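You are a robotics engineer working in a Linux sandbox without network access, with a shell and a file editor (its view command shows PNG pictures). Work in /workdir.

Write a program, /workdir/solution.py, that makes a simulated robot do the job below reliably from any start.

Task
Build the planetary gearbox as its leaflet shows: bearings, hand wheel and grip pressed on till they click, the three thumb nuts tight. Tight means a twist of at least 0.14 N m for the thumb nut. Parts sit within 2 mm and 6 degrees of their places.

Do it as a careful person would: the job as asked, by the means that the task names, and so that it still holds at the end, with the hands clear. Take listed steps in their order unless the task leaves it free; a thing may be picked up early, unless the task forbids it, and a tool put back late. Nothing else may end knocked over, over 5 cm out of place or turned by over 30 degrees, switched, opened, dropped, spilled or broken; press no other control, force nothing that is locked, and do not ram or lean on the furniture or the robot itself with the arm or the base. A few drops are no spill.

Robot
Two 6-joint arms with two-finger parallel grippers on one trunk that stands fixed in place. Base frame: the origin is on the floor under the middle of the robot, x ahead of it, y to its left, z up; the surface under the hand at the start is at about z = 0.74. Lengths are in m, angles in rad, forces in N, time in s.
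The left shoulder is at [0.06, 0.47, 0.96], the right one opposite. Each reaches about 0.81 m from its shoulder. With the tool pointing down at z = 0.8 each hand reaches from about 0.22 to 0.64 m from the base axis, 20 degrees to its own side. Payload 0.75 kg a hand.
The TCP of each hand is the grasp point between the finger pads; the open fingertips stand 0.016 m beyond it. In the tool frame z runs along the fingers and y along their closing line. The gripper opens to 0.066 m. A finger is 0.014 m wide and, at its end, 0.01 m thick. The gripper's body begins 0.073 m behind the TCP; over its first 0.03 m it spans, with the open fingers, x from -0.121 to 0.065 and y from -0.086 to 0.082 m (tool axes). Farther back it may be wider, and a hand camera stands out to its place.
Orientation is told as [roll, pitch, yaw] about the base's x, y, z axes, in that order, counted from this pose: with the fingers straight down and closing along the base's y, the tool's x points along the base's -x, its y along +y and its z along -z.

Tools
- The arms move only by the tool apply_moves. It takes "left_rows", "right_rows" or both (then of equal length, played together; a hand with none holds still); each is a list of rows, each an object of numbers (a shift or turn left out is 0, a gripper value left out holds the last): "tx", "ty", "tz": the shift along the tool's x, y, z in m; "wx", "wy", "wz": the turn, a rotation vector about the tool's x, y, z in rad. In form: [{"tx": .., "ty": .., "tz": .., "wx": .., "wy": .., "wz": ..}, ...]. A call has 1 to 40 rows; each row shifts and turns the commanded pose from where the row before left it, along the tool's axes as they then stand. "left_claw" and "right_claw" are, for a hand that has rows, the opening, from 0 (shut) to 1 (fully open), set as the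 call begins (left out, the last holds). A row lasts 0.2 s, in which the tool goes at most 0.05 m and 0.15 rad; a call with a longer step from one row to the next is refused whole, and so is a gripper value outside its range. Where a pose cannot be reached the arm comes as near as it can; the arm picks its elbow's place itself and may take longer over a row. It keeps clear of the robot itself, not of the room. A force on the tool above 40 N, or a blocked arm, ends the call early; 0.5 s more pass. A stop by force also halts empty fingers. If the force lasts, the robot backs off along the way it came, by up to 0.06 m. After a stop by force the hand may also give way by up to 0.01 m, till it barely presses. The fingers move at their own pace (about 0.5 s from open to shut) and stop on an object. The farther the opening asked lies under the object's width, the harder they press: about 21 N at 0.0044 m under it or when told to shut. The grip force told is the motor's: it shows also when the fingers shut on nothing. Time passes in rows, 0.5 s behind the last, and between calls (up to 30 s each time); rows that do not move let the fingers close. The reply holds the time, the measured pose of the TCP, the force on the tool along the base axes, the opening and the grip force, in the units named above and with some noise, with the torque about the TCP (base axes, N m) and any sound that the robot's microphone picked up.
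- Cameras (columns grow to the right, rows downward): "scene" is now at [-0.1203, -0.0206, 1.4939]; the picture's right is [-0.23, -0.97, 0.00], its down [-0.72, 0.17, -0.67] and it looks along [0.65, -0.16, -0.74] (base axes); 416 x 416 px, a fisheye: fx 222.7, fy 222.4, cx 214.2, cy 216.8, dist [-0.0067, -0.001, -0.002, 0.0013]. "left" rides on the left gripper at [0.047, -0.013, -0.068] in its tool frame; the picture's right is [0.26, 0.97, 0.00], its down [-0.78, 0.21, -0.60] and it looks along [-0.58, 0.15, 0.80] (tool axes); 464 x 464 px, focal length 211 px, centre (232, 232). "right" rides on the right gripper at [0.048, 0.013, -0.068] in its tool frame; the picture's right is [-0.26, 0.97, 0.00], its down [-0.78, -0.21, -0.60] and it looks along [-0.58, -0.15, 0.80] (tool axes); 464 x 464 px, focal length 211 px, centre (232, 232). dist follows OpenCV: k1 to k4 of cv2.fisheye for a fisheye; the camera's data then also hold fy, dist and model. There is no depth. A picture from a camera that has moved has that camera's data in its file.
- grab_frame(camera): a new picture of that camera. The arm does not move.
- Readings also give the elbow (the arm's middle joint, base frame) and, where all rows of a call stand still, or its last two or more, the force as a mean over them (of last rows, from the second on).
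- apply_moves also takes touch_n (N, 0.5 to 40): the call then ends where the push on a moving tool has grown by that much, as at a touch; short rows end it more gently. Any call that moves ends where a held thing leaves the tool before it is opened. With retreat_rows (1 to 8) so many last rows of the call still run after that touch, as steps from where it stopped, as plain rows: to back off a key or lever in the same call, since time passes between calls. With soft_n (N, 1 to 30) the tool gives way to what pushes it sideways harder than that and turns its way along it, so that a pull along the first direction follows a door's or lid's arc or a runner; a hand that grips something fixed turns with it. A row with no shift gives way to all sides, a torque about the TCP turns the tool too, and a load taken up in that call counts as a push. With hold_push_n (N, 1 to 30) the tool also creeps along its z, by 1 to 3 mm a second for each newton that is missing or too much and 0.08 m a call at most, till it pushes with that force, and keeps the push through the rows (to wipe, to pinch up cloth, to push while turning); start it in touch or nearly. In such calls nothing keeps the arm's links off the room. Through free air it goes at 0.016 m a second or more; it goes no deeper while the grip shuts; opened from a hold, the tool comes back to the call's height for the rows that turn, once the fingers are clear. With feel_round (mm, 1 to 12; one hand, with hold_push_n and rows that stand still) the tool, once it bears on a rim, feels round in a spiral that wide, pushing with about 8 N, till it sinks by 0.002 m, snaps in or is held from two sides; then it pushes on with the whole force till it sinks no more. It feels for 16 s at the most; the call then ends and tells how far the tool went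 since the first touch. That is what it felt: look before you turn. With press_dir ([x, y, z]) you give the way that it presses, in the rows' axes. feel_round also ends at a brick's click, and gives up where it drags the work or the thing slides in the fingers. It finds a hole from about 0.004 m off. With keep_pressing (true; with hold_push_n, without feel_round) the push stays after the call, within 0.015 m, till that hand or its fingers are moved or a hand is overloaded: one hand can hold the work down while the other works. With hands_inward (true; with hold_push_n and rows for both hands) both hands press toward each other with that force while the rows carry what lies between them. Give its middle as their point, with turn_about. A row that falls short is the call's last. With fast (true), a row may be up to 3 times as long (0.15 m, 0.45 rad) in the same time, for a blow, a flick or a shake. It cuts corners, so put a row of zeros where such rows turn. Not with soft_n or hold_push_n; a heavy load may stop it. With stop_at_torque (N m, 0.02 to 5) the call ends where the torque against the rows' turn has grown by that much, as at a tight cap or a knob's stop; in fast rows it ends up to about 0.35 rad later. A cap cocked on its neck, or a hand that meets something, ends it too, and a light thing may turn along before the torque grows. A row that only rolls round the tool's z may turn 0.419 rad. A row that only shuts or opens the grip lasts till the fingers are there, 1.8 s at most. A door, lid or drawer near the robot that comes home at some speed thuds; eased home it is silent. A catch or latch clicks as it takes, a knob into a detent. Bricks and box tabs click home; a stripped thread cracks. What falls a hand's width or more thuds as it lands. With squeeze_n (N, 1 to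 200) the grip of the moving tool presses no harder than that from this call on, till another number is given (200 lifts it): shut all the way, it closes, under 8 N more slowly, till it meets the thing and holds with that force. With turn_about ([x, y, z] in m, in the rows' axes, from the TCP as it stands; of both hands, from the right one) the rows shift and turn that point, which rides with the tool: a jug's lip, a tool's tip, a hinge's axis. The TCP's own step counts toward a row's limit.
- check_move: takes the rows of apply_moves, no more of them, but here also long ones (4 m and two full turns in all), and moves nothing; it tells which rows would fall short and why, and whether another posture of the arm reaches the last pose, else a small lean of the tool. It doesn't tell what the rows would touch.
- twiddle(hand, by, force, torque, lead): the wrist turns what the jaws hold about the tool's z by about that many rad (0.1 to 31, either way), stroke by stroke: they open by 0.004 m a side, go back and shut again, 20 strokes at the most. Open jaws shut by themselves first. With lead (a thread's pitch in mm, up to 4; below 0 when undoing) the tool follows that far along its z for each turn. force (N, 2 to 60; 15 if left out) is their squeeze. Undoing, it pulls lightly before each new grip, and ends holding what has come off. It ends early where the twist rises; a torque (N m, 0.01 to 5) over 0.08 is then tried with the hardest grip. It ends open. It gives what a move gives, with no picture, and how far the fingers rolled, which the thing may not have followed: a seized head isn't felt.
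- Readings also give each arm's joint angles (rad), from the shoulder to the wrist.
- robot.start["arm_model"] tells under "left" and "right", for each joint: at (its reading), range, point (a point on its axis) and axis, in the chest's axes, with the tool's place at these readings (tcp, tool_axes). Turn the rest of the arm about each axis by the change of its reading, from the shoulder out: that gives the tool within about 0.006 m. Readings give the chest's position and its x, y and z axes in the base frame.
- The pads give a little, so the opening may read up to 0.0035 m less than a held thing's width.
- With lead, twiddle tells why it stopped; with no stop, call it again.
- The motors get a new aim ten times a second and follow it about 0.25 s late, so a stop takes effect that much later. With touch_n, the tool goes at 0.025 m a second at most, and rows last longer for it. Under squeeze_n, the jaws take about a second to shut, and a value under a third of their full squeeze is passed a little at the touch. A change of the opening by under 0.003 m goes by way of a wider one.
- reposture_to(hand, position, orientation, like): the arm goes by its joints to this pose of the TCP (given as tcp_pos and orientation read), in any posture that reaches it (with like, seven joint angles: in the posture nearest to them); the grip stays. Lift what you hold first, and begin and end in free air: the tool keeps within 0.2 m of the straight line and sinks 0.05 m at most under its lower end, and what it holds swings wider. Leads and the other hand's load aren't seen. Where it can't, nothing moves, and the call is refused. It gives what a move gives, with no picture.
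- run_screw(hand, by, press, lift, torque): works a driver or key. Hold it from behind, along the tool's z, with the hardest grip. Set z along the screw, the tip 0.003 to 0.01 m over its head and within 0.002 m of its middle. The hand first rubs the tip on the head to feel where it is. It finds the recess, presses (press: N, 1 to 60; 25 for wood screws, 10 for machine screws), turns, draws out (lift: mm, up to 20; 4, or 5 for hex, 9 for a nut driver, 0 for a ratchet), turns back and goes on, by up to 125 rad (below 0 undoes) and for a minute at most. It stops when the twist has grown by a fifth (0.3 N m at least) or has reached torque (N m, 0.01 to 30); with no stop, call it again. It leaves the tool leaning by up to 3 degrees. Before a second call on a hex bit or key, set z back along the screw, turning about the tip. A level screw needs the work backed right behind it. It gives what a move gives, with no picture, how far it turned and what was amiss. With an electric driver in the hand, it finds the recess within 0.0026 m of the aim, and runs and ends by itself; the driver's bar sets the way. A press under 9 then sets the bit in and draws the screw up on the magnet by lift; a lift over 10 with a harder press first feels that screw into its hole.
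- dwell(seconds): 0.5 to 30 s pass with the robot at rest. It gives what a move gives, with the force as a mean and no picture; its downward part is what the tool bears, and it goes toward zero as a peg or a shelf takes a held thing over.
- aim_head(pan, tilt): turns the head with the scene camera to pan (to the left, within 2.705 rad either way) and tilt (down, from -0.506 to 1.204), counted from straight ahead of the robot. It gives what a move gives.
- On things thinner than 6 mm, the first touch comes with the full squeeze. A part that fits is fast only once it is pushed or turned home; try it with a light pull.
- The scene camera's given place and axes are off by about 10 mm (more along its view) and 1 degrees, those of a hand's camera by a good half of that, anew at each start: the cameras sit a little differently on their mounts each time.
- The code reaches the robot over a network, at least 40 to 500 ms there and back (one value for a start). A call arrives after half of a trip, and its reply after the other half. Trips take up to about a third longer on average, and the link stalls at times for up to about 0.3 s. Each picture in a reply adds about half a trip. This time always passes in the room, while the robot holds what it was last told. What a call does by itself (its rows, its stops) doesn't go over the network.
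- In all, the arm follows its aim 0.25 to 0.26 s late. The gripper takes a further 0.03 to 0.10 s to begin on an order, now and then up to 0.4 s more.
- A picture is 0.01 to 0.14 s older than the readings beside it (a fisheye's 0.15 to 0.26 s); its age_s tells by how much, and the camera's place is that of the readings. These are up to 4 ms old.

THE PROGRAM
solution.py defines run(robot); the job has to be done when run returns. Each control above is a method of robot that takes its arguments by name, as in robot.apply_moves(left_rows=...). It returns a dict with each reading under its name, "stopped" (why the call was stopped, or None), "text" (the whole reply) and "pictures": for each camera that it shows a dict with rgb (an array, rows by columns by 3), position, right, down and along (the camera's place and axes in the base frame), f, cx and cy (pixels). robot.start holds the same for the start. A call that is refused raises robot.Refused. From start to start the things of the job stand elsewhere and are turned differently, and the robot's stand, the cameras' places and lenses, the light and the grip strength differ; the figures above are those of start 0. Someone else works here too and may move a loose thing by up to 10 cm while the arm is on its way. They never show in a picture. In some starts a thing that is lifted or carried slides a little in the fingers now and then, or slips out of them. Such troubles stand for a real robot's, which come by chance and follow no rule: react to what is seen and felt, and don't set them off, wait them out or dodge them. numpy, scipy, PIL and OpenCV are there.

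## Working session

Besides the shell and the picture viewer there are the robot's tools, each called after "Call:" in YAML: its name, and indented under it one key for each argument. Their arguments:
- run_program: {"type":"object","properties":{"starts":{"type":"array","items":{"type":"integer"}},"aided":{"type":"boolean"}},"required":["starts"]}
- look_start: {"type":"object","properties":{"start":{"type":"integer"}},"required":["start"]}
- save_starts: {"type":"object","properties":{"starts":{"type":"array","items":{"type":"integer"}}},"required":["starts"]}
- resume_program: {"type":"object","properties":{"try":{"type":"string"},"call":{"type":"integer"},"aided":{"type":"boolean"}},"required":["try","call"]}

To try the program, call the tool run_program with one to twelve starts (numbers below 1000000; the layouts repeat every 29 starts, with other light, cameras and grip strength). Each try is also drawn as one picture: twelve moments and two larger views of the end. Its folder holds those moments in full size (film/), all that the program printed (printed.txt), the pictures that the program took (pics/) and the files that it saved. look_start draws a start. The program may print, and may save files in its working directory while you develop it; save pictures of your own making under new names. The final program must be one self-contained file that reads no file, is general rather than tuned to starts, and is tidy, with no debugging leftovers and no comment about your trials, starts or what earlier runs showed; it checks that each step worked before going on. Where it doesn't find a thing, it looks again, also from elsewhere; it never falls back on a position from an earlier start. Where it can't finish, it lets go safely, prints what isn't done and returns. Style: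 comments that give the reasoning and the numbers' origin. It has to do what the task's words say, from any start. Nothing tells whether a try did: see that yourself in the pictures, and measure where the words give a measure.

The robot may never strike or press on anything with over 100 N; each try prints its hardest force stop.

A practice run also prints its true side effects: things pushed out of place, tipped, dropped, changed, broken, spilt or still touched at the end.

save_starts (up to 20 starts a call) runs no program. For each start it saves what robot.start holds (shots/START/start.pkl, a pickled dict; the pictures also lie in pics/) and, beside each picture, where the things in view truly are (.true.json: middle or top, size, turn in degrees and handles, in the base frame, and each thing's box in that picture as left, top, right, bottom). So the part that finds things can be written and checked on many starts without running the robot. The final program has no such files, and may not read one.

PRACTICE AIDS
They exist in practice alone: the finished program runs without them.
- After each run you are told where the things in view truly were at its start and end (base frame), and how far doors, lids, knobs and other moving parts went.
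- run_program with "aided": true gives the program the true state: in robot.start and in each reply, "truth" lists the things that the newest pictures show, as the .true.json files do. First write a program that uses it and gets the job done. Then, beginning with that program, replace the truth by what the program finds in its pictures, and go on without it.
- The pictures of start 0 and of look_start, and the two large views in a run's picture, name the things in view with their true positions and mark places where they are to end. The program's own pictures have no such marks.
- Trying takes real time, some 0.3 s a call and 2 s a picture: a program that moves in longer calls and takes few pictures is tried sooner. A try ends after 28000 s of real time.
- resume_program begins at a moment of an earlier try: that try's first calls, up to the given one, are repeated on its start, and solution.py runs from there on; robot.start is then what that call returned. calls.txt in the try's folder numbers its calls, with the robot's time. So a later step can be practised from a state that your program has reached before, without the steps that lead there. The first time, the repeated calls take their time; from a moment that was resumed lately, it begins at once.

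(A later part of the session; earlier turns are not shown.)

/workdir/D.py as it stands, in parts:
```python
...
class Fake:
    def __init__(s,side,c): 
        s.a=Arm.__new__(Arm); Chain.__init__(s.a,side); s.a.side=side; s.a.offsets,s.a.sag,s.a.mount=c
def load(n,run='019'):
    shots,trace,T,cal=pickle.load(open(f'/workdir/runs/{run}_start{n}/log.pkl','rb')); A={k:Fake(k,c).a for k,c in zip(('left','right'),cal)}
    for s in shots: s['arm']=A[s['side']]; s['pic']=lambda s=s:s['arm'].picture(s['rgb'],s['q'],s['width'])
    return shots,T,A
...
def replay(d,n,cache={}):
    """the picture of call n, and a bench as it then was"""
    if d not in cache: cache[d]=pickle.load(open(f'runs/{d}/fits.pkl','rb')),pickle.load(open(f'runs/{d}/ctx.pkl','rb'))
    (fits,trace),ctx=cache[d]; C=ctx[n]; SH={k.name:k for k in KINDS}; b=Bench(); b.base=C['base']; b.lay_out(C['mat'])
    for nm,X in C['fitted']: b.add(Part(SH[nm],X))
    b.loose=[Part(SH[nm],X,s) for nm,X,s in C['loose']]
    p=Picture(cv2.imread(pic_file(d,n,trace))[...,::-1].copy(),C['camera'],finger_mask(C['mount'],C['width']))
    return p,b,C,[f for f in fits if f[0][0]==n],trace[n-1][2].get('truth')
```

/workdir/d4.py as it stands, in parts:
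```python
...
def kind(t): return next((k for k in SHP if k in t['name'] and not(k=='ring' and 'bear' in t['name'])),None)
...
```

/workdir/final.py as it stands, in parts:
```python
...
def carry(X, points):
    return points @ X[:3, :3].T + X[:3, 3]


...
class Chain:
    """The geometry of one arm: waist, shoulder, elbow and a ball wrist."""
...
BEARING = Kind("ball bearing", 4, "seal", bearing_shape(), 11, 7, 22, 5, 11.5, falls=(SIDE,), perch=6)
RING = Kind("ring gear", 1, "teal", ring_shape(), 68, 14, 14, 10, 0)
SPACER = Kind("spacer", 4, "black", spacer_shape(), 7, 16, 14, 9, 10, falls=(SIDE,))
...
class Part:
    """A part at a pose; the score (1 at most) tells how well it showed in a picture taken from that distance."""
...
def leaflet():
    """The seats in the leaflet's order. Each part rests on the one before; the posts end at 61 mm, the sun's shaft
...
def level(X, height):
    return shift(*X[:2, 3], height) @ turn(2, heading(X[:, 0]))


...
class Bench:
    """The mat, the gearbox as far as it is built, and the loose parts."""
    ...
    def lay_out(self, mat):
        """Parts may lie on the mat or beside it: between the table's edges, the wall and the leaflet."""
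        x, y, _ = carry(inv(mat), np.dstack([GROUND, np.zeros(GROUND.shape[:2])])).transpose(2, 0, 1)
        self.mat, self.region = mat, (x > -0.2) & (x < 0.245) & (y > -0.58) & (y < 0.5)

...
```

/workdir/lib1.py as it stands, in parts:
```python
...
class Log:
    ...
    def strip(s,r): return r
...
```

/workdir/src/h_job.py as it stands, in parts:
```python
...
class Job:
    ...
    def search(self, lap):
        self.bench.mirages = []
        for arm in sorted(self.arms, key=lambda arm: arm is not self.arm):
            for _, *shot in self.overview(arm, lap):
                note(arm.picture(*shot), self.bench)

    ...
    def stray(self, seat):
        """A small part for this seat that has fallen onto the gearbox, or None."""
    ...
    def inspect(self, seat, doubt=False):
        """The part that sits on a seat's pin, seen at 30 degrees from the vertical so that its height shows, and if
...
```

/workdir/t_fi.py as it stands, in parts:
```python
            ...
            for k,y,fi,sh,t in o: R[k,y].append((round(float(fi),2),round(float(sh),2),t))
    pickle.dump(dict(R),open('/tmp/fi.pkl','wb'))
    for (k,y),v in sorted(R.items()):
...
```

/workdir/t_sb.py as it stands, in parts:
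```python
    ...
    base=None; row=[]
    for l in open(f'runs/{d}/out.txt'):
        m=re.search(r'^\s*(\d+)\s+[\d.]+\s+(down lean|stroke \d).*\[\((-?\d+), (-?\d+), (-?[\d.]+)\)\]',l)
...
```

```bash
cd /workdir && python3 - <<'EOF'
import glob,re
v=[]
for f in sorted(glob.glob('runs/02[2-6]_start*/out.txt')):
    k=None
    for l in open(f):
        m=re.search(r'=========== (\w+)',l)
        if m: k=m.group(1)
        if k in('nut','thumb') and 'sight >' in l:
            v.append((float(re.search(r'sh(-?[\d.]+)',l).group(1)),f[5:18],l.strip()[:110]))
v.sort(); print(len(v))
for x in v[:30]: print(x)
EOF
grep -h -B1 -A1 STRAY runs/027*/out.txt | grep STRAY | cut -c1-150; grep -l STRAY runs/027*/out.txt
```

```text
165
(0.23, '022_start37/o', '939 1592.9   sight > [ 0.3 -0.  -3.5] t1.0 y-50 sh0.23 T(-)')
(0.32, '022_start37/o', '947 1606.7   sight > [-0.6 -0.3 -3. ] t2.2 y-50 sh0.32 T(-)')
(0.32, '025_start24/o', '940 1471.2   sight > [-0.2 -0.1  8. ] t1.3 y10 sh0.32')
(0.34, '022_start37/o', '943 1600.2   sight > [-0.1 -0.4 -0.8] t1.2 y-50 sh0.34 T(-)')
(0.35, '022_start15/o', '907 1443.1   sight > [-0.4 -0.1  0.4] t0.9 y-0 sh0.35 T(-)')
(0.35, '025_start24/o', '944 1476.9   sight > [-0.1  0.3 -0.9] t0.6 y10 sh0.35')
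(0.39, '022_start45/o', '875 1327.8   sight > [ 0.4 -0.1 -1.8] t0.3 y24 sh0.39 T(-)')
(0.39, '022_start45/o', '879 1332.0   sight > [ 0.4 -0.1  0.4] t0.6 y24 sh0.39 T(-)')
(0.4, '022_start45/o', '883 1338.0   sight > [-0.1 -0.3 -0.2] t1.6 y25 sh0.40 T(-)')
(0.43, '022_start15/o', '911 1448.8   sight > [ 0.1  0.1 -0.2] t0.3 y-0 sh0.43 T(-)')
(0.46, '025_start62/o', '3741 5140.8   sight > [ 0.4 -0.5  0.2] t1.4 y7 sh0.46')
(0.47, '022_start15/o', '903 1438.8   sight > [-0.3 -0.2 -0.4] t1.3 y-0 sh0.47 T(-)')
(0.49, '025_start24/o', '936 1466.6   sight > [ 0.1  0.6 11. ] t4.4 y10 sh0.49')
(0.63, '025_start62/o', '4888 6628.8   sight > [ 0.4  0.2 -5. ] t0.3 y7 sh0.63')
(0.64, '025_start62/o', '2417 3441.5   sight > [-0.   0.4 -4.9] t1.0 y7 sh0.64')
(0.64, '025_start62/o', '4598 6251.1   sight > [ 0.   0.1 -4.7] t0.3 y7 sh0.64')
(0.66, '025_start62/o', '1219 1907.6   sight > [ 0.1 -0.1 -5.2] t1.1 y7 sh0.66')
(0.66, '025_start62/o', '3349 4636.2   sight > [ 0.2  0.1 -4.9] t0.9 y7 sh0.66')
(0.67, '025_start62/o', '3745 5144.9   sight > [-0.4  0.4 -4.9] t3.9 y7 sh0.67')
(0.67, '025_start62/o', '3865 5293.4   sight > [ 0.   0.3 -5. ] t0.3 y7 sh0.67')
(0.68, '022_start3/ou', '974 1417.8   sight > [-0.3 -0.3  2.2] t1.9 y-20 sh0.68 T(379,68 r37 f55 y-100 t0)')
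(0.68, '025_start62/o', '2696 3807.1   sight > [-0.  -0.2 -4.8] t2.3 y8 sh0.68')
(0.68, '025_start62/o', '3619 4992.6   sight > [-0.1  0.1 -4.4] t2.8 y7 sh0.68')
(0.68, '025_start62/o', '5288 7141.3   sight > [-0.  -0.2 -4.3] t2.2 y7 sh0.68')
(0.69, '025_start62/o', '2677 3774.9   sight > [ 0.4  0.  -4. ] t2.7 y7 sh0.69')
(0.69, '025_start62/o', '4056 5558.3   sight > [ 0.3  0.1 -4.3] t2.6 y7 sh0.69')
(0.69, '025_start62/o', '5145 6955.8   sight > [ 0.3  0.1 -4. ] t2.3 y7 sh0.69')
(0.69, '025_start62/o', '5409 7302.5   sight > [ 0.4  0.2 -4.4] t2.5 y7 sh0.69')
(0.7, '025_start62/o', '2006 2904.3   sight > [ 0.2  0.  -4.4] t2.7 y8 sh0.70')
(0.7, '025_start62/o', '2816 3954.4   sight > [ 0.2  0.4 -4.8] t1.9 y7 sh0.70')
 804 1232.7   STRAY thumb nut [804, 800, 796] true [(array([ 12.8, -34.1,  19.7]), 48)] found [(np.float64(0.14), array([-18.2,  31.5,  42.8]), 9, [0.
 819 1283.8   STRAY thumb nut [819, 815, 811] true [(array([ 12.9, -34.1,  21.1]), 48)] found [(np.float64(0.15), array([-23.2,  40.6,  31.1]), 52, [0
 834 1334.9   STRAY thumb nut [834, 830, 826] true [(array([ 12.9, -34. ,  21.5]), 48)] found [(np.float64(0.21), array([-17.9,  32.4,  36.5]), 4, [0.
 849 1386.0   STRAY thumb nut [849, 845, 841] true [(array([ 12.9, -34.1,  20.5]), 48)] found [(np.float64(0.17), array([-27.9,  -9. ,  60.3]), 66, [0
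 864 1436.7   STRAY thumb nut [864, 860, 856] true [(array([ 12.9, -34.1,  21.2]), 48)] found [(np.float64(0.12), array([-2.7, -0.8, 57.1]), 134, [0.4
 879 1487.5   STRAY thumb nut [879, 875, 871] true [(array([ 12.9, -34. ,  21. ]), 48)] found [(np.float64(0.13), array([-28.1, -30.2,  32.4]), 160, [
 894 1538.0   STRAY thumb nut [894, 890, 886] true [(array([ 12.9, -34. ,  21.1]), 48)] found [(np.float64(0.11), array([-24.7,  37.1,  28.9]), 135, [
 909 1589.2   STRAY thumb nut [909, 905, 901] true [(array([ 12.9, -34. ,  20.1]), 48)] found [(np.float64(0.19), array([-17.6,  32.2,  36.2]), 4, [0.
 924 1639.8   STRAY thumb nut [924, 920, 916] true [(array([ 12.8, -34.1,  20. ]), 48)] found [(np.float64(0.19), array([-4.3,  1.5, 52.6]), 174, [0.5
 939 1690.7   STRAY thumb nut [939, 935, 931] true [(array([ 12.9, -34. ,  21.3]), 48)] found [(np.float64(0.13), array([-23.9,  38.5,  37. ]), 49, [0
 954 1741.3   STRAY thumb nut [954, 950, 946] true [(array([ 12.9, -34. ,  21.3]), 48)] found [(np.float64(0.11), array([-24.2,  32.7,  21.4]), 157, [
 969 1792.2   STRAY thumb nut [969, 965, 961] true [(array([ 12.9, -34.1,  21.2]), 48)] found [(np.float64(0.14), array([-23.2,  36.6,  35.9]), 41, [0
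 984 1843.2   STRAY thumb nut [984, 980, 976] true [(array([ 12.9, -34. ,  20.5]), 48)] found [(np.float64(0.12), array([-24.2, -33.5,  21.1]), 159, [
 252  406.2   STRAY planet gear [252, 248, 244] true [(array([16.1, 48. , 16.9]), 0)] found [(np.float64(0.48), array([16.8, 48.1, 18.8]), 2, [0.87, 0
 622  966.8   STRAY spacer [622, 618, 614] true [(array([ 13.9, -28. ,  16.8]), 90)] found [(np.float64(0.18), array([-26.1,  31.2,  32.7]), 20, [0.49
 637 1002.5   STRAY spacer [637, 633, 629] true [(array([ 13.9, -28. ,  16.6]), 90)] found [(np.float64(0.18), array([-24.4, -32.2,  24.8]), 156, [0.6
 652 1038.1   STRAY spacer [652, 648, 644] true [(array([ 13.9, -28. ,  16.9]), 90)] found [(np.float64(0.17), array([28.6,  1.2, 45.5]), 15, [0.67, 0
 667 1076.4   STRAY spacer [667, 663, 659] true [(array([ 13.9, -28. ,  16.8]), 90)] found [(np.float64(0.17), array([-26. ,  31.2,  32.3]), 20, [0.53
 682 1114.5   STRAY spacer [682, 678, 674] true [(array([ 13.9, -28. ,  16.9]), 90)] found [(np.float64(0.15), array([-12.6,  15.5,  29.9]), 20, [0.55
 697 1153.2   STRAY spacer [697, 693, 689] true [(array([ 13.9, -28. ,  17. ]), 90)] found [(np.float64(0.18), array([-19.2,  28.3,  28.2]), 21, [0.55
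 712 1191.1   STRAY spacer [712, 708, 704] true [(array([ 13.9, -28. ,  16.9]), 90)] found [(np.float64(0.18), array([-23.3,  32. ,  29.6]), 17, [0.55
 727 1229.7   STRAY spacer [727, 723, 719] true [(array([ 14. , -28. ,  16.9]), 90)] found [(np.float64(0.16), array([-25. , -27.5,  46.1]), 28, [0.66
 742 1269.5   STRAY spacer [742, 738, 734] true [(array([ 13.9, -28. ,  16.7]), 90)] found [(np.float64(0.19), array([-25.1, -27.4,  46.2]), 28, [0.66
 757 1308.7   STRAY spacer [757, 753, 749] true [(array([ 14. , -28. ,  16.6]), 90)] found [(np.float64(0.17), array([-22.9, -36.4,  30. ]), 32, [0.51
 772 1348.2   STRAY spacer [772, 768, 764] true [(array([ 13.9, -28. ,  16.9]), 90)] found [(np.float64(0.18), array([-24.7, -27.7,  44.8]), 27, [0.7,
 787 1386.4   STRAY spacer [787, 783, 779] true [(array([ 13.9, -28. ,  16.9]), 90)] found [(np.float64(0.18), array([-22.7, -34.4,  21.6]), 19, [0.56
 226  335.7   STRAY planet gear [226, 222, 218] true [(array([-38.2, -16.9,  19.5]), 0)] found [(np.float64(0.57), array([-38. , -16.7,  19.3]), 1, [0
 530  777.0   STRAY spacer [530, 526, 522] true [] found [(np.float64(0.26), array([-16.9, -30.6,  23.2]), 18, [0.78, 0.87, 0.69]), (np.float64(0.18),
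 767 1115.1   STRAY thumb nut [767, 763, 759] true [] found [(np.float64(0.13), array([-3.3,  0.9, 52.7]), 164, [0.58, 0.53, 0.43]), (np.float64(0.13)
 912 1370.2   STRAY thumb nut [912, 908, 904] true [(array([-35. ,  -3.7,  20.2]), 180)] found [(np.float64(0.39), array([-34.8,  -3.4,  19.6]), 179, 
 927 1420.0   STRAY thumb nut [927, 923, 919] true [(array([-35. ,  -3.6,  20.1]), 180)] found [(np.float64(0.39), array([-34.7,  -3.4,  19.6]), 178, 
 942 1469.6   STRAY thumb nut [942, 938, 934] true [(array([-35. ,  -3.6,  19.8]), 180)] found [(np.float64(0.38), array([-34.8,  -3.5,  19.6]), 179, 
 957 1519.4   STRAY thumb nut [957, 953, 949] true [(array([-35. ,  -3.6,  19.9]), 180)] found [(np.float64(0.37), array([-34.7,  -3.4,  19.7]), 179, 
 972 1569.2   STRAY thumb nut [972, 968, 964] true [(array([-35. ,  -3.6,  19.8]), 180)] found [(np.float64(0.39), array([-34.7,  -3.3,  19.8]), 179, 
 987 1618.8   STRAY thumb nut [987, 983, 979] true [(array([-35.1,  -3.5,  20.3]), 180)] found [(np.float64(0.39), array([-34.7,  -3.3,  19.6]), 179, 
1002 1668.0   STRAY thumb nut [1002, 998, 994] true [(array([-35. ,  -3.7,  20.3]), 180)] found [(np.float64(0.4), array([-34.7,  -3.4,  19.7]), 177, 
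1017 1717.4   STRAY thumb nut [1017, 1013, 1009] true [(array([-35. ,  -3.6,  19.6]), 180)] found [(np.float64(0.38), array([-34.8,  -3.5,  19.5]), 17
1032 1767.1   STRAY thumb nut [1032, 1028, 1024] true [(array([-35. ,  -3.6,  20. ]), 180)] found [(np.float64(0.39), array([-34.8,  -3.5,  19.6]), 17
1047 1816.4   STRAY thumb nut [1047, 1043, 1039] true [(array([-35. ,  -3.6,  19.6]), 180)] found [(np.float64(0.4), array([-34.7,  -3.5,  19.5]), 177
1062 1865.9   STRAY thumb nut [1062, 1058, 1054] true [(array([-35. ,  -3.7,  20. ]), 180)] found [(np.float64(0.39), array([-34.7,  -3.4,  19.7]), 17
1077 1915.4   STRAY thumb nut [1077, 1073, 1069] true [(array([-35. ,  -3.6,  19.7]), 180)] found [(np.float64(0.39), array([-34.7,  -3.4,  19.8]), 17
1092 1964.5   STRAY thumb nut [1092, 1088, 1084] true [(array([-35. ,  -3.6,  19.7]), 180)] found [(np.float64(0.38), array([-34.8,  -3.4,  19.7]), 17
 366  726.6   STRAY ball bearing [366, 362, 358] true [] found [(np.float64(0.28), array([-53.2,  69.6,   7.2]), 12, [1.0, 0.0, 1.0]), (np.float64(0.2
 656 1300.2   STRAY spacer [656, 652, 648] true [(array([14.7,  2.4, 32. ]), 0)] found [(np.float64(0.25), array([37.8,  0.3, 23.9]), 22, [0.49, 0.88,
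 696 1396.8   STRAY spacer [696, 692, 688] true [(array([21.5,  7.6, 32.2]), 0)] found [(np.float64(0.17), array([-26.7, -27. ,  26.9]), 21, [0.62, 0.
 720 1463.7   STRAY spacer [720, 716, 712] true [(array([20.7,  7.1, 32.4]), 0)] found [(np.float64(0.22), array([-10.2, -16.6,  30.3]), 43, [0.48, 0.
 746 1529.0   STRAY spacer [746, 742, 738] true [(array([16.8, 42.3, 16.8]), 90)] found [(np.float64(0.21), array([36. ,  3.2, 27.4]), 26, [0.45, 0.94
 761 1571.8   STRAY spacer [761, 757, 753] true [(array([16.8, 42.3, 16.1]), 90)] found [(np.float64(0.23), array([-18.9, -19.6,  39.3]), 22, [0.62, 0
 776 1615.7   STRAY spacer [776, 772, 768] true [(array([16.8, 42.3, 16.7]), 90)] found [(np.float64(0.26), array([-23.6, -24.3,  36.7]), 48, [0.61, 0
 791 1659.5   STRAY spacer [791, 787, 783] true [(array([16.8, 42.3, 17.1]), 90)] found [(np.float64(0.22), array([-28.4, -23.6,  40.2]), 29, [0.54, 0
 806 1703.5   STRAY spacer [806, 802, 798] true [(array([16.7, 42.3, 17. ]), 90)] found [(np.float64(0.26), array([-13.2, -34.5,  27.5]), 40, [0.79, 0
 821 1743.4   STRAY spacer [821, 817, 813] true [(array([16.8, 42.3, 17.5]), 90)] found [(np.float64(0.23), array([-22.1, -20.6,  40.6]), 51, [0.51, 0
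 836 1784.0   STRAY spacer [836, 832, 828] true [(array([16.8, 42.3, 17.5]), 90)] found [(np.float64(0.27), array([-21.4, -21.7,  42. ]), 23, [0.57, 0
 851 1824.1   STRAY spacer [851, 847, 843] true [(array([16.8, 42.3, 17.5]), 90)] found [(np.float64(0.22), array([21.9,  3.8, 28.8]), 48, [0.65, 0.67
 866 1863.5   STRAY spacer [866, 862, 858] true [(array([16.8, 42.3, 16.8]), 90)] found [(np.float64(0.23), array([-29.6, -32.3,  28.8]), 45, [0.66, 0
 881 1901.4   STRAY spacer [881, 877, 873] true [(array([16.8, 42.3, 16.7]), 90)] found [(np.float64(0.26), array([-17.7, -27.9,  31. ]), 31, [0.62, 0
 817 1225.5   STRAY thumb nut [817, 813, 809] true [(array([-30.9,  -5.4,  23.3]), 90)] found [(np.float64(0.17), array([-24. , -32.3,  21.1]), 161, [
 832 1275.9   STRAY thumb nut [832, 828, 824] true [(array([-30.9,  -5.4,  23.3]), 90)] found [(np.float64(0.18), array([-28.3, -10.6,  24.7]), 112, [
 847 1326.7   STRAY thumb nut [847, 843, 839] true [(array([-30.9,  -5.3,  23.2]), 90)] found [(np.float64(0.19), array([-28.4, -10.6,  24.4]), 112, [
 862 1377.0   STRAY thumb nut [862, 858, 854] true [(array([-30.9,  -5.3,  23.5]), 90)] found [(np.float64(0.13), array([-24. , -32.8,  20.2]), 159, [
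 877 1427.1   STRAY thumb nut [877, 873, 869] true [(array([-30.9,  -5.3,  23.5]), 90)] found [(np.float64(0.17), array([-27.4, -10.7,  22.8]), 109, [
 892 1477.5   STRAY thumb nut [892, 888, 884] true [(array([-30.9,  -5.4,  23.3]), 90)] found [(np.float64(0.15), array([-28.2, -10.3,  26.9]), 112, [
 907 1527.6   STRAY thumb nut [907, 903, 899] true [(array([-30.9,  -5.4,  23.2]), 90)] found [(np.float64(0.21), array([-28.3, -10.6,  24.7]), 100, [
 922 1577.8   STRAY thumb nut [922, 918, 914] true [(array([-30.9,  -5.4,  23.4]), 90)] found [(np.float64(0.14), array([-23.8,  -4.9,  27.3]), 108, [
 937 1627.7   STRAY thumb nut [937, 933, 929] true [(array([-30.9,  -5.4,  23.2]), 90)] found [(np.float64(0.16), array([-3.2, -0.3, 58.5]), 138, [0.6
 952 1677.8   STRAY thumb nut [952, 948, 944] true [(array([-30.9,  -5.3,  23.4]), 90)] found [(np.float64(0.19), array([-27.8, -10.6,  24.8]), 109, [
 967 1727.8   STRAY thumb nut [967, 963, 959] true [(array([-30.9,  -5.4,  23.3]), 90)] found [(np.float64(0.16), array([-24.1, -31.8,  21. ]), 160, [
 982 1778.5   STRAY thumb nut [982, 978, 974] true [(array([-30.9,  -5.4,  23.3]), 90)] found [(np.float64(0.23), array([-27.7,  -8.8,  60.4]), 64, [0
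 997 1828.7   STRAY thumb nut [997, 993, 989] true [(array([-30.9,  -5.3,  23.3]), 90)] found [(np.float64(0.15), array([-23.1, -31.2,  23.4]), 167, [
 391  774.2   STRAY ball bearing [391, 387, 383] true [(array([ 6.7, 16.4, 28.9]), 14)] found [(np.float64(0.64), array([ 6.6, 16.7, 29.4]), 13, [1.0,
 571 1109.4   STRAY spacer [571, 567, 563] true [(array([36.9, 27.5, 18.3]), 90)] found [(np.float64(0.23), array([26.4, -0.3, 40.7]), 22, [0.62, 0.59
 586 1151.8   STRAY spacer [586, 582, 578] true [(array([36.9, 27.5, 18.2]), 90)] found [(np.float64(0.19), array([-20.2, -29.7,  25.4]), 29, [0.56, 0
 601 1195.2   STRAY spacer [601, 597, 593] true [(array([36.9, 27.4, 18.1]), 90)] found [(np.float64(0.2), array([20.7,  9.8, 39.7]), 78, [0.52, 0.55,
 616 1238.5   STRAY spacer [616, 612, 608] true [(array([36.9, 27.5, 17.5]), 90)] found [(np.float64(0.19), array([-25.5, -17.5,  28.3]), 46, [0.55, 0
 631 1281.0   STRAY spacer [631, 627, 623] true [(array([36.9, 27.5, 18.1]), 90)] found [(np.float64(0.19), array([-19.7, -27.3,  31.6]), 22, [0.59, 0
 646 1325.9   STRAY spacer [646, 642, 638] true [(array([36.9, 27.5, 18.3]), 90)] found [(np.float64(0.22), array([18.2,  9.5, 40. ]), 19, [0.62, 0.57
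 661 1369.3   STRAY spacer [661, 657, 653] true [(array([36.9, 27.5, 18.2]), 90)] found [(np.float64(0.23), array([-21. , -30.4,  28.7]), 47, [0.68, 0
 676 1414.3   STRAY spacer [676, 672, 668] true [(array([36.9, 27.5, 18.3]), 90)] found [(np.float64(0.2), array([19.4,  9.9, 30.9]), 22, [0.63, 0.51,
 691 1457.0   STRAY spacer [691, 687, 683] true [(array([36.9, 27.5, 18.3]), 90)] found [(np.float64(0.19), array([-24.6, -29.3,  45.8]), 44, [0.6, 0.
 706 1499.4   STRAY spacer [706, 702, 698] true [(array([36.9, 27.5, 18.3]), 90)] found [(np.float64(0.21), array([34.5, -2.4, 29.9]), 25, [0.89, 0.73
 721 1543.1   STRAY spacer [721, 717, 713] true [(array([36.9, 27.5, 17.9]), 90)] found [(np.float64(0.19), array([-12.7, -15.9,  24. ]), 170, [0.56, 
 736 1587.0   STRAY spacer [736, 732, 728] true [(array([36.9, 27.5, 16.9]), 90)] found [(np.float64(0.2), array([-20.9, -23.9,  31.8]), 177, [0.53, 0
 751 1630.1   STRAY spacer [751, 747, 743] true [(array([36.9, 27.5, 18.1]), 90)] found [(np.float64(0.18), array([-20.7, -22.9,  36.3]), 6, [0.47, 0.
 431  849.7   STRAY ball bearing [431, 427, 423] true [(array([ 29.6, -38.8,  13.7]), 180)] found [(np.float64(0.55), array([ 29.1, -38.9,  17. ]), 3,
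 741 1443.0   STRAY ball bearing [741, 737, 733] true [(array([ 10.7, -46.6,  22. ]), 90)] found [(np.float64(0.08), array([ 37.4, -21.2,  61. ]), 60,
 756 1495.5   STRAY ball bearing [756, 752, 748] true [(array([ 10.7, -46.7,  21.6]), 90)] found [(np.float64(0.07), array([-17.2, -46.9,  63. ]), 62,
 775 1561.5   STRAY ball bearing [775, 771, 767] true [(array([ 10.8, -46.6,  22.1]), 90)] found [(np.float64(0.06), array([ 29.7, -38.1,  53.2]), 50,
 790 1612.5   STRAY ball bearing [790, 786, 782] true [(array([ 10.8, -46.6,  22. ]), 90)] found [(np.float64(0.05), array([ 38.8, -21.5,  57.7]), 59,
 805 1664.1   STRAY ball bearing [805, 801, 797] true [(array([ 10.7, -46.6,  22.5]), 90)] found [(np.float64(0.08), array([ 37.5, -26.8,  54.7]), 50,
 824 1730.5   STRAY ball bearing [824, 820, 816] true [(array([ 10.8, -46.6,  22. ]), 90)] found [(np.float64(0.07), array([ 41. , -26.3,  51.9]), 52,
 843 1793.2   STRAY ball bearing [843, 839, 835] true [(array([ 10.9, -46.6,  21.7]), 90)] found [(np.float64(0.08), array([61.7, 32.9, 15.1]), 64, [0
 858 1841.4   STRAY ball bearing [858, 854, 850] true [(array([ 10.8, -46.6,  22. ]), 90)] found [(np.float64(0.07), array([-23.6,  30.9,  41.2]), 49,
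 877 1900.2   STRAY ball bearing [877, 873, 869] true [(array([ 10.8, -46.6,  22.4]), 90)] found [(np.float64(0.03), array([-25.2,  -5.3,  73.2]), 64,
 896 1953.2   STRAY ball bearing [896, 892, 888] true [(array([ 10.9, -46.6,  22.2]), 90)] found [(np.float64(0.07), array([ 40.5, -29. ,  50.2]), 48,
 911 1997.3   STRAY ball bearing [911, 907, 903] true [(array([ 10.9, -46.6,  22.4]), 90)] found [(np.float64(0.05), array([-24.6,  31.3,  40.7]), 31,
 926 2040.2   STRAY ball bearing [926, 922, 918] true [(array([ 10.9, -46.6,  22.5]), 90)] found [(np.float64(0.04), array([-25.4,  -5.6,  73.3]), 64,
 941 2081.9   STRAY ball bearing [941, 937, 933] true [(array([ 10.8, -46.6,  22.2]), 90)] found [(np.float64(0.05), array([64.2, 33.4, 16.4]), 48, [0
 469  810.7   STRAY ball bearing [469, 465, 461] true [(array([ 21.8, -48.1,  14.2]), 0)] found [(np.float64(0.49), array([ 22. , -47.9,  16.5]), 1, [
 899 1532.0   STRAY ball bearing [899, 895, 891] true [(array([ 31.9, -31.1,  21.1]), 137)] found [(np.float64(0.36), array([ 32.3, -31.9,  22.8]), 42
 914 1577.5   STRAY ball bearing [914, 910, 906] true [(array([ 31.9, -31.1,  21.2]), 137)] found [(np.float64(0.37), array([ 32.1, -31.9,  22.7]), 41
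 929 1621.1   STRAY ball bearing [929, 925, 921] true [(array([ 31.9, -31.1,  21.8]), 137)] found [(np.float64(0.39), array([ 32.2, -31.9,  22.8]), 42
 944 1667.0   STRAY ball bearing [944, 940, 936] true [(array([ 31.9, -31.1,  21.5]), 137)] found [(np.float64(0.38), array([ 32.1, -31.8,  22.8]), 40
 959 1712.8   STRAY ball bearing [959, 955, 951] true [(array([ 31.9, -31.1,  21.2]), 137)] found [(np.float64(0.4), array([ 32.2, -31.9,  22.7]), 42,
 974 1756.8   STRAY ball bearing [974, 970, 966] true [(array([ 31.9, -31.1,  21.3]), 137)] found [(np.float64(0.39), array([ 32.3, -31.8,  22.6]), 41
 989 1798.4   STRAY ball bearing [989, 985, 981] true [(array([ 32. , -31. ,  21.5]), 137)] found [(np.float64(0.4), array([ 32.3, -31.9,  22.5]), 42,
1004 1839.5   STRAY ball bearing [1004, 1000, 996] true [(array([ 31.9, -31.1,  21.3]), 137)] found [(np.float64(0.38), array([ 32.2, -31.9,  22.5]), 
1019 1879.3   STRAY ball bearing [1019, 1015, 1011] true [(array([ 31.9, -31.1,  21.3]), 137)] found [(np.float64(0.38), array([ 32.1, -31.8,  22.9]),
1034 1918.1   STRAY ball bearing [1034, 1030, 1026] true [(array([ 31.9, -31.1,  21.5]), 137)] found [(np.float64(0.37), array([ 32.3, -31.9,  22.9]),
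1049 1956.5   STRAY ball bearing [1049, 1045, 1041] true [(array([ 31.9, -31.1,  20.9]), 137)] found [(np.float64(0.39), array([ 32.2, -31.9,  22.8]),
1064 1992.9   STRAY ball bearing [1064, 1060, 1056] true [(array([ 31.9, -31.1,  20.9]), 137)] found [(np.float64(0.38), array([ 32.3, -31.9,  22.5]),
1079 2028.7   STRAY ball bearing [1079, 1075, 1071] true [(array([ 31.9, -31.1,  21.7]), 137)] found [(np.float64(0.39), array([ 32.3, -31.9,  22.5]),
 334  575.5   STRAY ball bearing [334, 330, 326] true [(array([37. , 34. , 14.4]), 0)] found [(np.float64(0.61), array([38.1, 34.6, 15.2]), 176, [1.0,
 455  785.1   STRAY ball bearing [455, 451, 447] true [(array([21. , 61. , 14.4]), 180)] found [(np.float64(0.68), array([21.5, 61.3, 15. ]), 174, [1.
 985 1668.0   STRAY thumb nut [985, 981, 977] true [(array([13.1, 39. , 21.2]), 48)] found [(np.float64(0.14), array([-3. , -3.6, 54.3]), 170, [0.53, 
1000 1720.0   STRAY thumb nut [1000, 996, 992] true [(array([13.1, 39. , 21.4]), 48)] found [(np.float64(0.33), array([13.2, 40.1, 21.6]), 47, [0.84, 
1015 1771.9   STRAY thumb nut [1015, 1011, 1007] true [(array([13.1, 39. , 21.2]), 48)] found [(np.float64(0.13), array([-27.9, -32.8,  34.6]), 158, [
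1030 1823.9   STRAY thumb nut [1030, 1026, 1022] true [(array([13.1, 39. , 21.5]), 48)] found [(np.float64(0.17), array([-32.2, -30.1,  27.9]), 110, [
1045 1875.7   STRAY thumb nut [1045, 1041, 1037] true [(array([13. , 39. , 21.2]), 48)] found [(np.float64(0.15), array([-24.7, -31.4,  20.9]), 156, [
1060 1927.4   STRAY thumb nut [1060, 1056, 1052] true [(array([13.1, 39. , 21.1]), 48)] found [(np.float64(0.14), array([-24.5, -32. ,  20.3]), 156, [
1075 1979.4   STRAY thumb nut [1075, 1071, 1067] true [(array([13.1, 39. , 21.2]), 48)] found [(np.float64(0.16), array([-5.4,  1.6, 64.1]), 160, [0.5
1090 2031.5   STRAY thumb nut [1090, 1086, 1082] true [(array([13.1, 39. , 21.1]), 48)] found [(np.float64(0.16), array([-4.8,  1.3, 62.4]), 156, [0.5
1105 2083.2   STRAY thumb nut [1105, 1101, 1097] true [(array([13.1, 39. , 21. ]), 48)] found [(np.float64(0.14), array([-1.9,  1.1, 59.4]), 102, [0.3
1120 2135.0   STRAY thumb nut [1120, 1116, 1112] true [(array([13.1, 39. , 21.1]), 48)] found [(np.float64(0.18), array([-3.5,  1.4, 58.9]), 156, [0.6
1135 2186.7   STRAY thumb nut [1135, 1131, 1127] true [(array([13.2, 38.9, 21. ]), 48)] found [(np.float64(0.15), array([-17.4,  33. ,  37.5]), 4, [0.
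1150 2238.4   STRAY thumb nut [1150, 1146, 1142] true [(array([13. , 39. , 21.2]), 48)] found [(np.float64(0.19), array([-3.5,  1.3, 58.1]), 154, [0.5
1165 2290.1   STRAY thumb nut [1165, 1161, 1157] true [(array([13.1, 39. , 21.1]), 48)] found [(np.float64(0.13), array([-5.4,  1.9, 63.3]), 157, [0.6
 333  537.0   STRAY ball bearing [333, 329, 325] true [(array([-58.9, -15.2,  14.9]), 0)] found [(np.float64(0.66), array([-58.1, -15. ,  16.2]), 0, [
 851 1318.8   STRAY thumb nut [851, 847, 843] true [(array([-66. ,  -3.3,  33.2]), 0)] found [(np.float64(0.48), array([-66.,  -3.,  35.]), 5, [0.77, 
 315  473.0   STRAY ball bearing [315, 311, 307] true [(array([-50.8,  34.5,  14.5]), 0)] found [(np.float64(0.68), array([-51.3,  35.9,  13.6]), 9, [
 991 1478.5   STRAY thumb nut [991, 987, 983] true [] found [(np.float64(0.15), array([42.6, -1.1, 56. ]), 27, [0.9, 0.95, 0.54]), (np.float64(0.14), 
1382 2112.9   STRAY spacer [1382, 1378, 1374] true [(array([-29.4,   3.6,  17.3]), 90)] found [(np.float64(0.2), array([40.4, 16.1, 41.7]), 43, [0.63,
1397 2151.3   STRAY spacer [1397, 1393, 1389] true [(array([-29.4,   3.6,  17.7]), 90)] found [(np.float64(0.22), array([-1.8,  2.9, 56.5]), 36, [0.47
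1412 2191.9   STRAY spacer [1412, 1408, 1404] true [(array([-29.4,   3.6,  17.4]), 90)] found [(np.float64(0.2), array([-1.5,  0.7, 55. ]), 50, [0.54,
1427 2235.8   STRAY spacer [1427, 1423, 1419] true [(array([-29.4,   3.6,  17.4]), 90)] found [(np.float64(0.25), array([41.4, 15.8, 39.9]), 43, [0.65
1442 2277.6   STRAY spacer [1442, 1438, 1434] true [(array([-29.4,   3.6,  17.6]), 90)] found [(np.float64(0.22), array([-1.9,  2.4, 55.1]), 52, [0.52
1457 2319.3   STRAY spacer [1457, 1453, 1449] true [(array([-29.4,   3.5,  17.5]), 90)] found [(np.float64(0.18), array([39.2, 15.9, 45. ]), 44, [0.61
1472 2365.6   STRAY spacer [1472, 1468, 1464] true [(array([-29.4,   3.6,  17.6]), 90)] found [(np.float64(0.24), array([-2. ,  2.9, 56.7]), 36, [0.47
1487 2406.8   STRAY spacer [1487, 1483, 1479] true [(array([-29.4,   3.6,  17.3]), 90)] found [(np.float64(0.22), array([-1.7,  2. , 54.5]), 53, [0.5,
1502 2448.2   STRAY spacer [1502, 1498, 1494] true [(array([-29.4,   3.6,  17.5]), 90)] found [(np.float64(0.17), array([-6.9, -1.7, 62.3]), 45, [0.46
1517 2490.1   STRAY spacer [1517, 1513, 1509] true [(array([-29.4,   3.6,  17.6]), 90)] found [(np.float64(0.2), array([-0.4,  0.7, 54.4]), 49, [0.51,
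1532 2529.0   STRAY spacer [1532, 1528, 1524] true [(array([-29.4,   3.6,  17.1]), 90)] found [(np.float64(0.2), array([41. , 16.2, 40.2]), 43, [0.68,
1547 2570.5   STRAY spacer [1547, 1543, 1539] true [(array([-29.4,   3.6,  17.5]), 90)] found [(np.float64(0.19), array([-1.6, -0.1, 55.7]), 47, [0.58
1562 2609.6   STRAY spacer [1562, 1558, 1554] true [(array([-29.4,   3.6,  17.3]), 90)] found [(np.float64(0.21), array([-1.9,  2.8, 55.8]), 45, [0.51
 665  971.2   STRAY thumb nut [665, 661, 657] true [(array([19.4, 33.4, 17.5]), 180)] found [(np.float64(0.38), array([19.6, 34.1, 19.1]), 178, [0.72,
 680 1021.7   STRAY thumb nut [680, 676, 672] true [(array([19.4, 33.4, 17.5]), 180)] found [(np.float64(0.38), array([19.7, 34.1, 19. ]), 179, [0.74,
 695 1072.4   STRAY thumb nut [695, 691, 687] true [(array([19.3, 33.4, 17. ]), 180)] found [(np.float64(0.38), array([19.3, 33.9, 19.5]), 176, [0.71,
 710 1122.9   STRAY thumb nut [710, 706, 702] true [(array([19.3, 33.4, 17.7]), 180)] found [(np.float64(0.39), array([19.7, 34.2, 19.1]), 179, [0.69,
 725 1173.5   STRAY thumb nut [725, 721, 717] true [(array([19.4, 33.3, 17.7]), 180)] found [(np.float64(0.38), array([19.8, 34.1, 18.9]), 178, [0.72,
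 740 1224.0   STRAY thumb nut [740, 736, 732] true [(array([19.4, 33.4, 17.3]), 180)] found [(np.float64(0.37), array([19.5, 34.1, 19.4]), 179, [0.71,
 755 1274.8   STRAY thumb nut [755, 751, 747] true [(array([19.3, 33.4, 18. ]), 180)] found [(np.float64(0.37), array([19.7, 34.1, 19. ]), 179, [0.74,
 770 1325.0   STRAY thumb nut [770, 766, 762] true [(array([19.4, 33.4, 17.7]), 180)] found [(np.float64(0.39), array([19.7, 34.2, 19.1]), 179, [0.7, 
 785 1375.3   STRAY thumb nut [785, 781, 777] true [(array([19.3, 33.4, 17.8]), 180)] found [(np.float64(0.38), array([19.4, 34.1, 19.4]), 178, [0.69,
 800 1425.5   STRAY thumb nut [800, 796, 792] true [(array([19.4, 33.4, 17.4]), 180)] found [(np.float64(0.4), array([19. , 33.3, 19.9]), 172, [0.74, 
 815 1476.0   STRAY thumb nut [815, 811, 807] true [(array([19.4, 33.4, 17.6]), 180)] found [(np.float64(0.37), array([19.6, 34.2, 19.3]), 179, [0.7, 
 830 1526.4   STRAY thumb nut [830, 826, 822] true [(array([19.4, 33.4, 17.9]), 180)] found [(np.float64(0.36), array([19.8, 34.2, 19.1]), 179, [0.68,
 845 1576.8   STRAY thumb nut [845, 841, 837] true [(array([19.4, 33.4, 17.3]), 180)] found [(np.float64(0.39), array([19.7, 34.2, 19.1]), 179, [0.75,
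runs/027_start101/out.txt
runs/027_start102/out.txt
runs/027_start103/out.txt
runs/027_start104/out.txt
runs/027_start105/out.txt
runs/027_start106/out.txt
runs/027_start107/out.txt
runs/027_start108/out.txt
runs/027_start109/out.txt
runs/027_start110/out.txt
runs/027_start111/out.txt
runs/027_start112/out.txt
```

```bash
cd /workdir && cat > t_chk2.py <<'EOF'
from D import *
import warnings; warnings.simplefilter('error')
SH={k.name:k for k in KINDS}
def job(d,ns):
    ps=[]
    for n in ns:
        p,b,C,F,T=replay(d,n); ps.append((p,[f for f in F if f[1]=='base'][-1][4]))
    j=Job.__new__(Job); b=j.bench=Bench(); b.base=ps[0][1]; b.lay_out(C['mat']); j.held=None; j.arms=[]
    for nm,X in C['fitted']: b.add(Part(SH[nm],X))
    for side in('left','right'):
        a=Arm.__new__(Arm); Chain.__init__(a,side); a.side=side; a.offsets,a.sag=np.zeros(6),np.zeros(2); a.travel=lambda *a:None; j.arms.append(a)
    j.arm=j.arms[0]; j.use=lambda a:None; j.viewpoint=lambda *a:None; it=iter(ps*3)
    def observe(seat=None):
        p,B=next(it); b.base=level(B,B[2,3]); return p
    j.observe=observe; return j,leaflet()[len(b.fitted)]
import re
for d in sorted(glob.glob('runs/027_start*/out.txt'))[1:12:2]:
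    L=[l for l in open(d) if 'STRAY' in l][:1]
    for l in L:
        ns=eval(re.search(r'\[[\d, ]+\]',l).group(0))[::-1]; j,seat=job(d.split('/')[1],ns); part=j.stray(seat)
        print(d[5:17],seat.kind.name,re.search(r'true (.*?) found',l).group(1)[:50],part and (carry(inv(j.bench.base),part.middle)*1e3).round(1))
for tag in [x[2] for k in('spacer','ring gear') for y in(0,1) for x in pickle.load(open('/tmp/fi.pkl','rb'))[k,y][:2]][:0]: pass
d='027_start110'; n=[int(l.split()[0]) for l in open(f'runs/{d}/out.txt') if 'sight >' in l]
ctx=pickle.load(open(f'runs/{d}/ctx.pkl','rb'))
for k in n:
    if k in ctx and not ctx[k]['held'] and len(ctx[k]['fitted']) in(7,8,9,10,13):
        j,seat=job(d,[k]); a=j.inspect(seat,doubt=True); j,seat=job(d,[k]); b=j.inspect(seat); print(k,seat.kind.name,a and round(a.score,2),b and round(b.score,2))
EOF
timeout 550 python3 t_chk2.py; grep -n "DROP spacer" -A12 runs/027_start110/out.txt | cut -c1-110 | head -16
```

```text
027_start102 planet gear [(array([16.1, 48. , 16.9]), 0)] [16.8 48.1 18.8]
027_start104 ball bearing [] None
027_start106 ball bearing [(array([ 6.7, 16.4, 28.9]), 14)] [ 6.6 16.7 29.4]
027_start108 ball bearing [(array([ 21.8, -48.1,  14.2]), 0)] [ 22.  -47.9  16.5]
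027_start110 ball bearing [(array([-58.9, -15.2,  14.9]), 0)] [-58.1 -15.   16.2]
027_start112 thumb nut [(array([19.4, 33.4, 17.5]), 180)] [19.6 34.1 19.1]
476 ring gear 0.99 0.99
513 spacer 0.69 0.69
541 spacer None 0.44
545 spacer None 0.56
549 spacer None 0.42
553 spacer None 0.49
557 spacer None 0.42
590 spacer 0.71 0.71
710 thumb nut 0.95 0.95
175: 532  849.2   DROP spacer
176-dropped
177- 534  853.2   recover 
178- 541  864.7   sight > [-0.   0.5  1.8] t0.8 y-0 sh0.44 T(389,30 r13 f26 y-108 t0) 
179- 545  869.6   sight > [-0.   0.4  1.3] t1.6 y-0 sh0.56 T(389,30 r13 f26 y-108 t0) 
180- 549  874.4   sight > [-0.3  0.8  1.4] t3.8 y-0 sh0.42 T(389,30 r13 f26 y-108 t0) 
181- 553  879.2   sight > [0.2 0.4 1.3] t2.2 y-0 sh0.49 T(389,30 r13 f26 y-108 t0) 
182- 557  886.0   sight > [-0.1  0.3 10.7] t1.9 y-0 sh0.42 T(389,30 r13 f26 y-108 t0) 
183- 557  886.0  build =========== spacer  cpu 95 rss 195 wall 987
184- 561  891.9   locate > [ 548.9 -190.3  745.7] t0 sh0.86 sc0.91 T(551,-197 f0 y-63 t0) 
185- 561  891.9   plan > right lean0.00 z18.1 
186- 565  898.6   see_loose > [ 548.5 -190.   747.5] t1 sh0.78 
187- 568  904.2   see_loose > [ 548.3 -190.1  747.4] t1 sh0.76 Exception ignored in: <_io.FileIO name='runs/027_start102/out.txt' mode='rb' closefd=True>
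Traceback (most recent call last):
  File "/workdir/t_chk2.py", line 18, in <module>
    L=[l for l in open(d) if 'STRAY' in l][:1]
ResourceWarning: unclosed file <_io.TextIOWrapper name='runs/027_start102/out.txt' mode='r' encoding='UTF-8'>
Exception ignored in: <_io.FileIO name='runs/027_start102/fits.pkl' mode='rb' closefd=True>
Traceback (most recent call last):
  File "/workdir/D.py", line 27, in replay
    if d not in cache: cache[d]=pickle.load(open(f'runs/{d}/fits.pkl','rb')),pickle.load(open(f'runs/{d}/ctx.pkl','rb'))
ResourceWarning: unclosed file <_io.BufferedReader name='runs/027_start102/fits.pkl'>
Exception ignored in: <_io.FileIO name='runs/027_start102/ctx.pkl' mode='rb' closefd=True>
Traceback (most recent call last):
  File "/workdir/D.py", line 27, in replay
    if d not in cache: cache[d]=pickle.load(open(f'runs/{d}/fits.pkl','rb')),pickle.load(open(f'runs/{d}/ctx.pkl','rb'))
ResourceWarning: unclosed file <_io.BufferedReader name='runs/027_start102/ctx.pkl'>
Exception ignored in: <_io.FileIO name='runs/027_start104/out.txt' mode='rb' closefd=True>
Traceback (most recent call last):
  File "/workdir/t_chk2.py", line 18, in <module>
    L=[l for l in open(d) if 'STRAY' in l][:1]
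ResourceWarning: unclosed file <_io.TextIOWrapper name='runs/027_start104/out.txt' mode='r' encoding='UTF-8'>
Exception ignored in: <_io.FileIO name='runs/027_start104/fits.pkl' mode='rb' closefd=True>
Traceback (most recent call last):
  File "/workdir/D.py", line 27, in replay
    if d not in cache: cache[d]=pickle.load(open(f'runs/{d}/fits.pkl','rb')),pickle.load(open(f'runs/{d}/ctx.pkl','rb'))
ResourceWarning: unclosed file <_io.BufferedReader name='runs/027_start104/fits.pkl'>
Exception ignored in: <_io.FileIO name='runs/027_start104/ctx.pkl' mode='rb' closefd=True>
Traceback (most recent call last):
  File "/workdir/D.py", line 27, in replay
    if d not in cache: cache[d]=pickle.load(open(f'runs/{d}/fits.pkl','rb')),pickle.load(open(f'runs/{d}/ctx.pkl','rb'))
ResourceWarning: unclosed file <_io.BufferedReader name='runs/027_start104/ctx.pkl'>
Exception ignored in: <_io.FileIO name='runs/027_start106/out.txt' mode='rb' closefd=True>
Traceback (most recent call last):
  File "/workdir/t_chk2.py", line 18, in <module>
    L=[l for l in open(d) if 'STRAY' in l][:1]
ResourceWarning: unclosed file <_io.TextIOWrapper name='runs/027_start106/out.txt' mode='r' encoding='UTF-8'>
Exception ignored in: <_io.FileIO name='runs/027_start106/fits.pkl' mode='rb' closefd=True>
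Traceback (most recent call last):
  File "/workdir/D.py", line 27, in replay
    if d not in cache: cache[d]=pickle.load(open(f'runs/{d}/fits.pkl','rb')),pickle.load(open(f'runs/{d}/ctx.pkl','rb'))
ResourceWarning: unclosed file <_io.BufferedReader name='runs/027_start106/fits.pkl'>
Exception ignored in: <_io.FileIO name='runs/027_start106/ctx.pkl' mode='rb' closefd=True>
Traceback (most recent call last):
  File "/workdir/D.py", line 27, in replay
    if d not in cache: cache[d]=pickle.load(open(f'runs/{d}/fits.pkl','rb')),pickle.load(open(f'runs/{d}/ctx.pkl','rb'))
ResourceWarning: unclosed file <_io.BufferedReader name='runs/027_start106/ctx.pkl'>
Exception ignored in: <_io.FileIO name='runs/027_start108/out.txt' mode='rb' closefd=True>
Traceback (most recent call last):
  File "/workdir/t_chk2.py", line 18, in <module>
    L=[l for l in open(d) if 'STRAY' in l][:1]
ResourceWarning: unclosed file <_io.TextIOWrapper name='runs/027_start108/out.txt' mode='r' encoding='UTF-8'>
Exception ignored in: <_io.FileIO name='runs/027_start108/fits.pkl' mode='rb' closefd=True>
Traceback (most recent call last):
  File "/workdir/D.py", line 27, in replay
    if d not in cache: cache[d]=pickle.load(open(f'runs/{d}/fits.pkl','rb')),pickle.load(open(f'runs/{d}/ctx.pkl','rb'))
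ResourceWarning: unclosed file <_io.BufferedReader name='runs/027_start108/fits.pkl'>
Exception ignored in: <_io.FileIO name='runs/027_start108/ctx.pkl' mode='rb' closefd=True>
Traceback (most recent call last):
  File "/workdir/D.py", line 27, in replay
    if d not in cache: cache[d]=pickle.load(open(f'runs/{d}/fits.pkl','rb')),pickle.load(open(f'runs/{d}/ctx.pkl','rb'))
ResourceWarning: unclosed file <_io.BufferedReader name='runs/027_start108/ctx.pkl'>
Exception ignored in: <_io.FileIO name='runs/027_start110/out.txt' mode='rb' closefd=True>
Traceback (most recent call last):
  File "/workdir/t_chk2.py", line 18, in <module>
    L=[l for l in open(d) if 'STRAY' in l][:1]
ResourceWarning: unclosed file <_io.TextIOWrapper name='runs/027_start110/out.txt' mode='r' encoding='UTF-8'>
Exception ignored in: <_io.FileIO name='runs/027_start110/fits.pkl' mode='rb' closefd=True>
Traceback (most recent call last):
  File "/workdir/D.py", line 27, in replay
    if d not in cache: cache[d]=pickle.load(open(f'runs/{d}/fits.pkl','rb')),pickle.load(open(f'runs/{d}/ctx.pkl','rb'))
ResourceWarning: unclosed file <_io.BufferedReader name='runs/027_start110/fits.pkl'>
Exception ignored in: <_io.FileIO name='runs/027_start110/ctx.pkl' mode='rb' closefd=True>
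Traceback (most recent call last):
  File "/workdir/D.py", line 27, in replay
    if d not in cache: cache[d]=pickle.load(open(f'runs/{d}/fits.pkl','rb')),pickle.load(open(f'runs/{d}/ctx.pkl','rb'))
ResourceWarning: unclosed file <_io.BufferedReader name='runs/027_start110/ctx.pkl'>
Exception ignored in: <_io.FileIO name='runs/027_start112/out.txt' mode='rb' closefd=True>
Traceback (most recent call last):
  File "/workdir/t_chk2.py", line 18, in <module>
    L=[l for l in open(d) if 'STRAY' in l][:1]
ResourceWarning: unclosed file <_io.TextIOWrapper name='runs/027_start112/out.txt' mode='r' encoding='UTF-8'>
Exception ignored in: <_io.FileIO name='runs/027_start112/fits.pkl' mode='rb' closefd=True>
Traceback (most recent call last):
  File "/workdir/D.py", line 27, in replay
    if d not in cache: cache[d]=pickle.load(open(f'runs/{d}/fits.pkl','rb')),pickle.load(open(f'runs/{d}/ctx.pkl','rb'))
ResourceWarning: unclosed file <_io.BufferedReader name='runs/027_start112/fits.pkl'>
Exception ignored in: <_io.FileIO name='runs/027_start112/ctx.pkl' mode='rb' closefd=True>
Traceback (most recent call last):
  File "/workdir/D.py", line 27, in replay
    if d not in cache: cache[d]=pickle.load(open(f'runs/{d}/fits.pkl','rb')),pickle.load(open(f'runs/{d}/ctx.pkl','rb'))
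ResourceWarning: unclosed file <_io.BufferedReader name='runs/027_start112/ctx.pkl'>
Exception ignored in: <_io.FileIO name='/tmp/fi.pkl' mode='rb' closefd=True>
Traceback (most recent call last):
  File "/workdir/t_chk2.py", line 22, in <module>
    for tag in [x[2] for k in('spacer','ring gear') for y in(0,1) for x in pickle.load(open('/tmp/fi.pkl','rb'))[k,y][:2]][:0]: pass
ResourceWarning: unclosed file <_io.BufferedReader name='/tmp/fi.pkl'>
Exception ignored in: <_io.FileIO name='/tmp/fi.pkl' mode='rb' closefd=True>
Traceback (most recent call last):
  File "/workdir/t_chk2.py", line 22, in <module>
    for tag in [x[2] for k in('spacer','ring gear') for y in(0,1) for x in pickle.load(open('/tmp/fi.pkl','rb'))[k,y][:2]][:0]: pass
ResourceWarning: unclosed file <_io.BufferedReader name='/tmp/fi.pkl'>
Exception ignored in: <_io.FileIO name='/tmp/fi.pkl' mode='rb' closefd=True>
Traceback (most recent call last):
  File "/workdir/t_chk2.py", line 22, in <module>
    for tag in [x[2] for k in('spacer','ring gear') for y in(0,1) for x in pickle.load(open('/tmp/fi.pkl','rb'))[k,y][:2]][:0]: pass
ResourceWarning: unclosed file <_io.BufferedReader name='/tmp/fi.pkl'>
Exception ignored in: <_io.FileIO name='/tmp/fi.pkl' mode='rb' closefd=True>
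Traceback (most recent call last):
  File "/workdir/t_chk2.py", line 22, in <module>
    for tag in [x[2] for k in('spacer','ring gear') for y in(0,1) for x in pickle.load(open('/tmp/fi.pkl','rb'))[k,y][:2]][:0]: pass
ResourceWarning: unclosed file <_io.BufferedReader name='/tmp/fi.pkl'>
Exception ignored in: <_io.FileIO name='runs/027_start110/out.txt' mode='rb' closefd=True>
Traceback (most recent call last):
  File "/workdir/t_chk2.py", line 23, in <module>
    d='027_start110'; n=[int(l.split()[0]) for l in open(f'runs/{d}/out.txt') if 'sight >' in l]
ResourceWarning: unclosed file <_io.TextIOWrapper name='runs/027_start110/out.txt' mode='r' encoding='UTF-8'>
Exception ignored in: <_io.FileIO name='runs/027_start110/ctx.pkl' mode='rb' closefd=True>
Traceback (most recent call last):
  File "/workdir/t_chk2.py", line 24, in <module>
    ctx=pickle.load(open(f'runs/{d}/ctx.pkl','rb'))
ResourceWarning: unclosed file <_io.BufferedReader name='runs/027_start110/ctx.pkl'>
```

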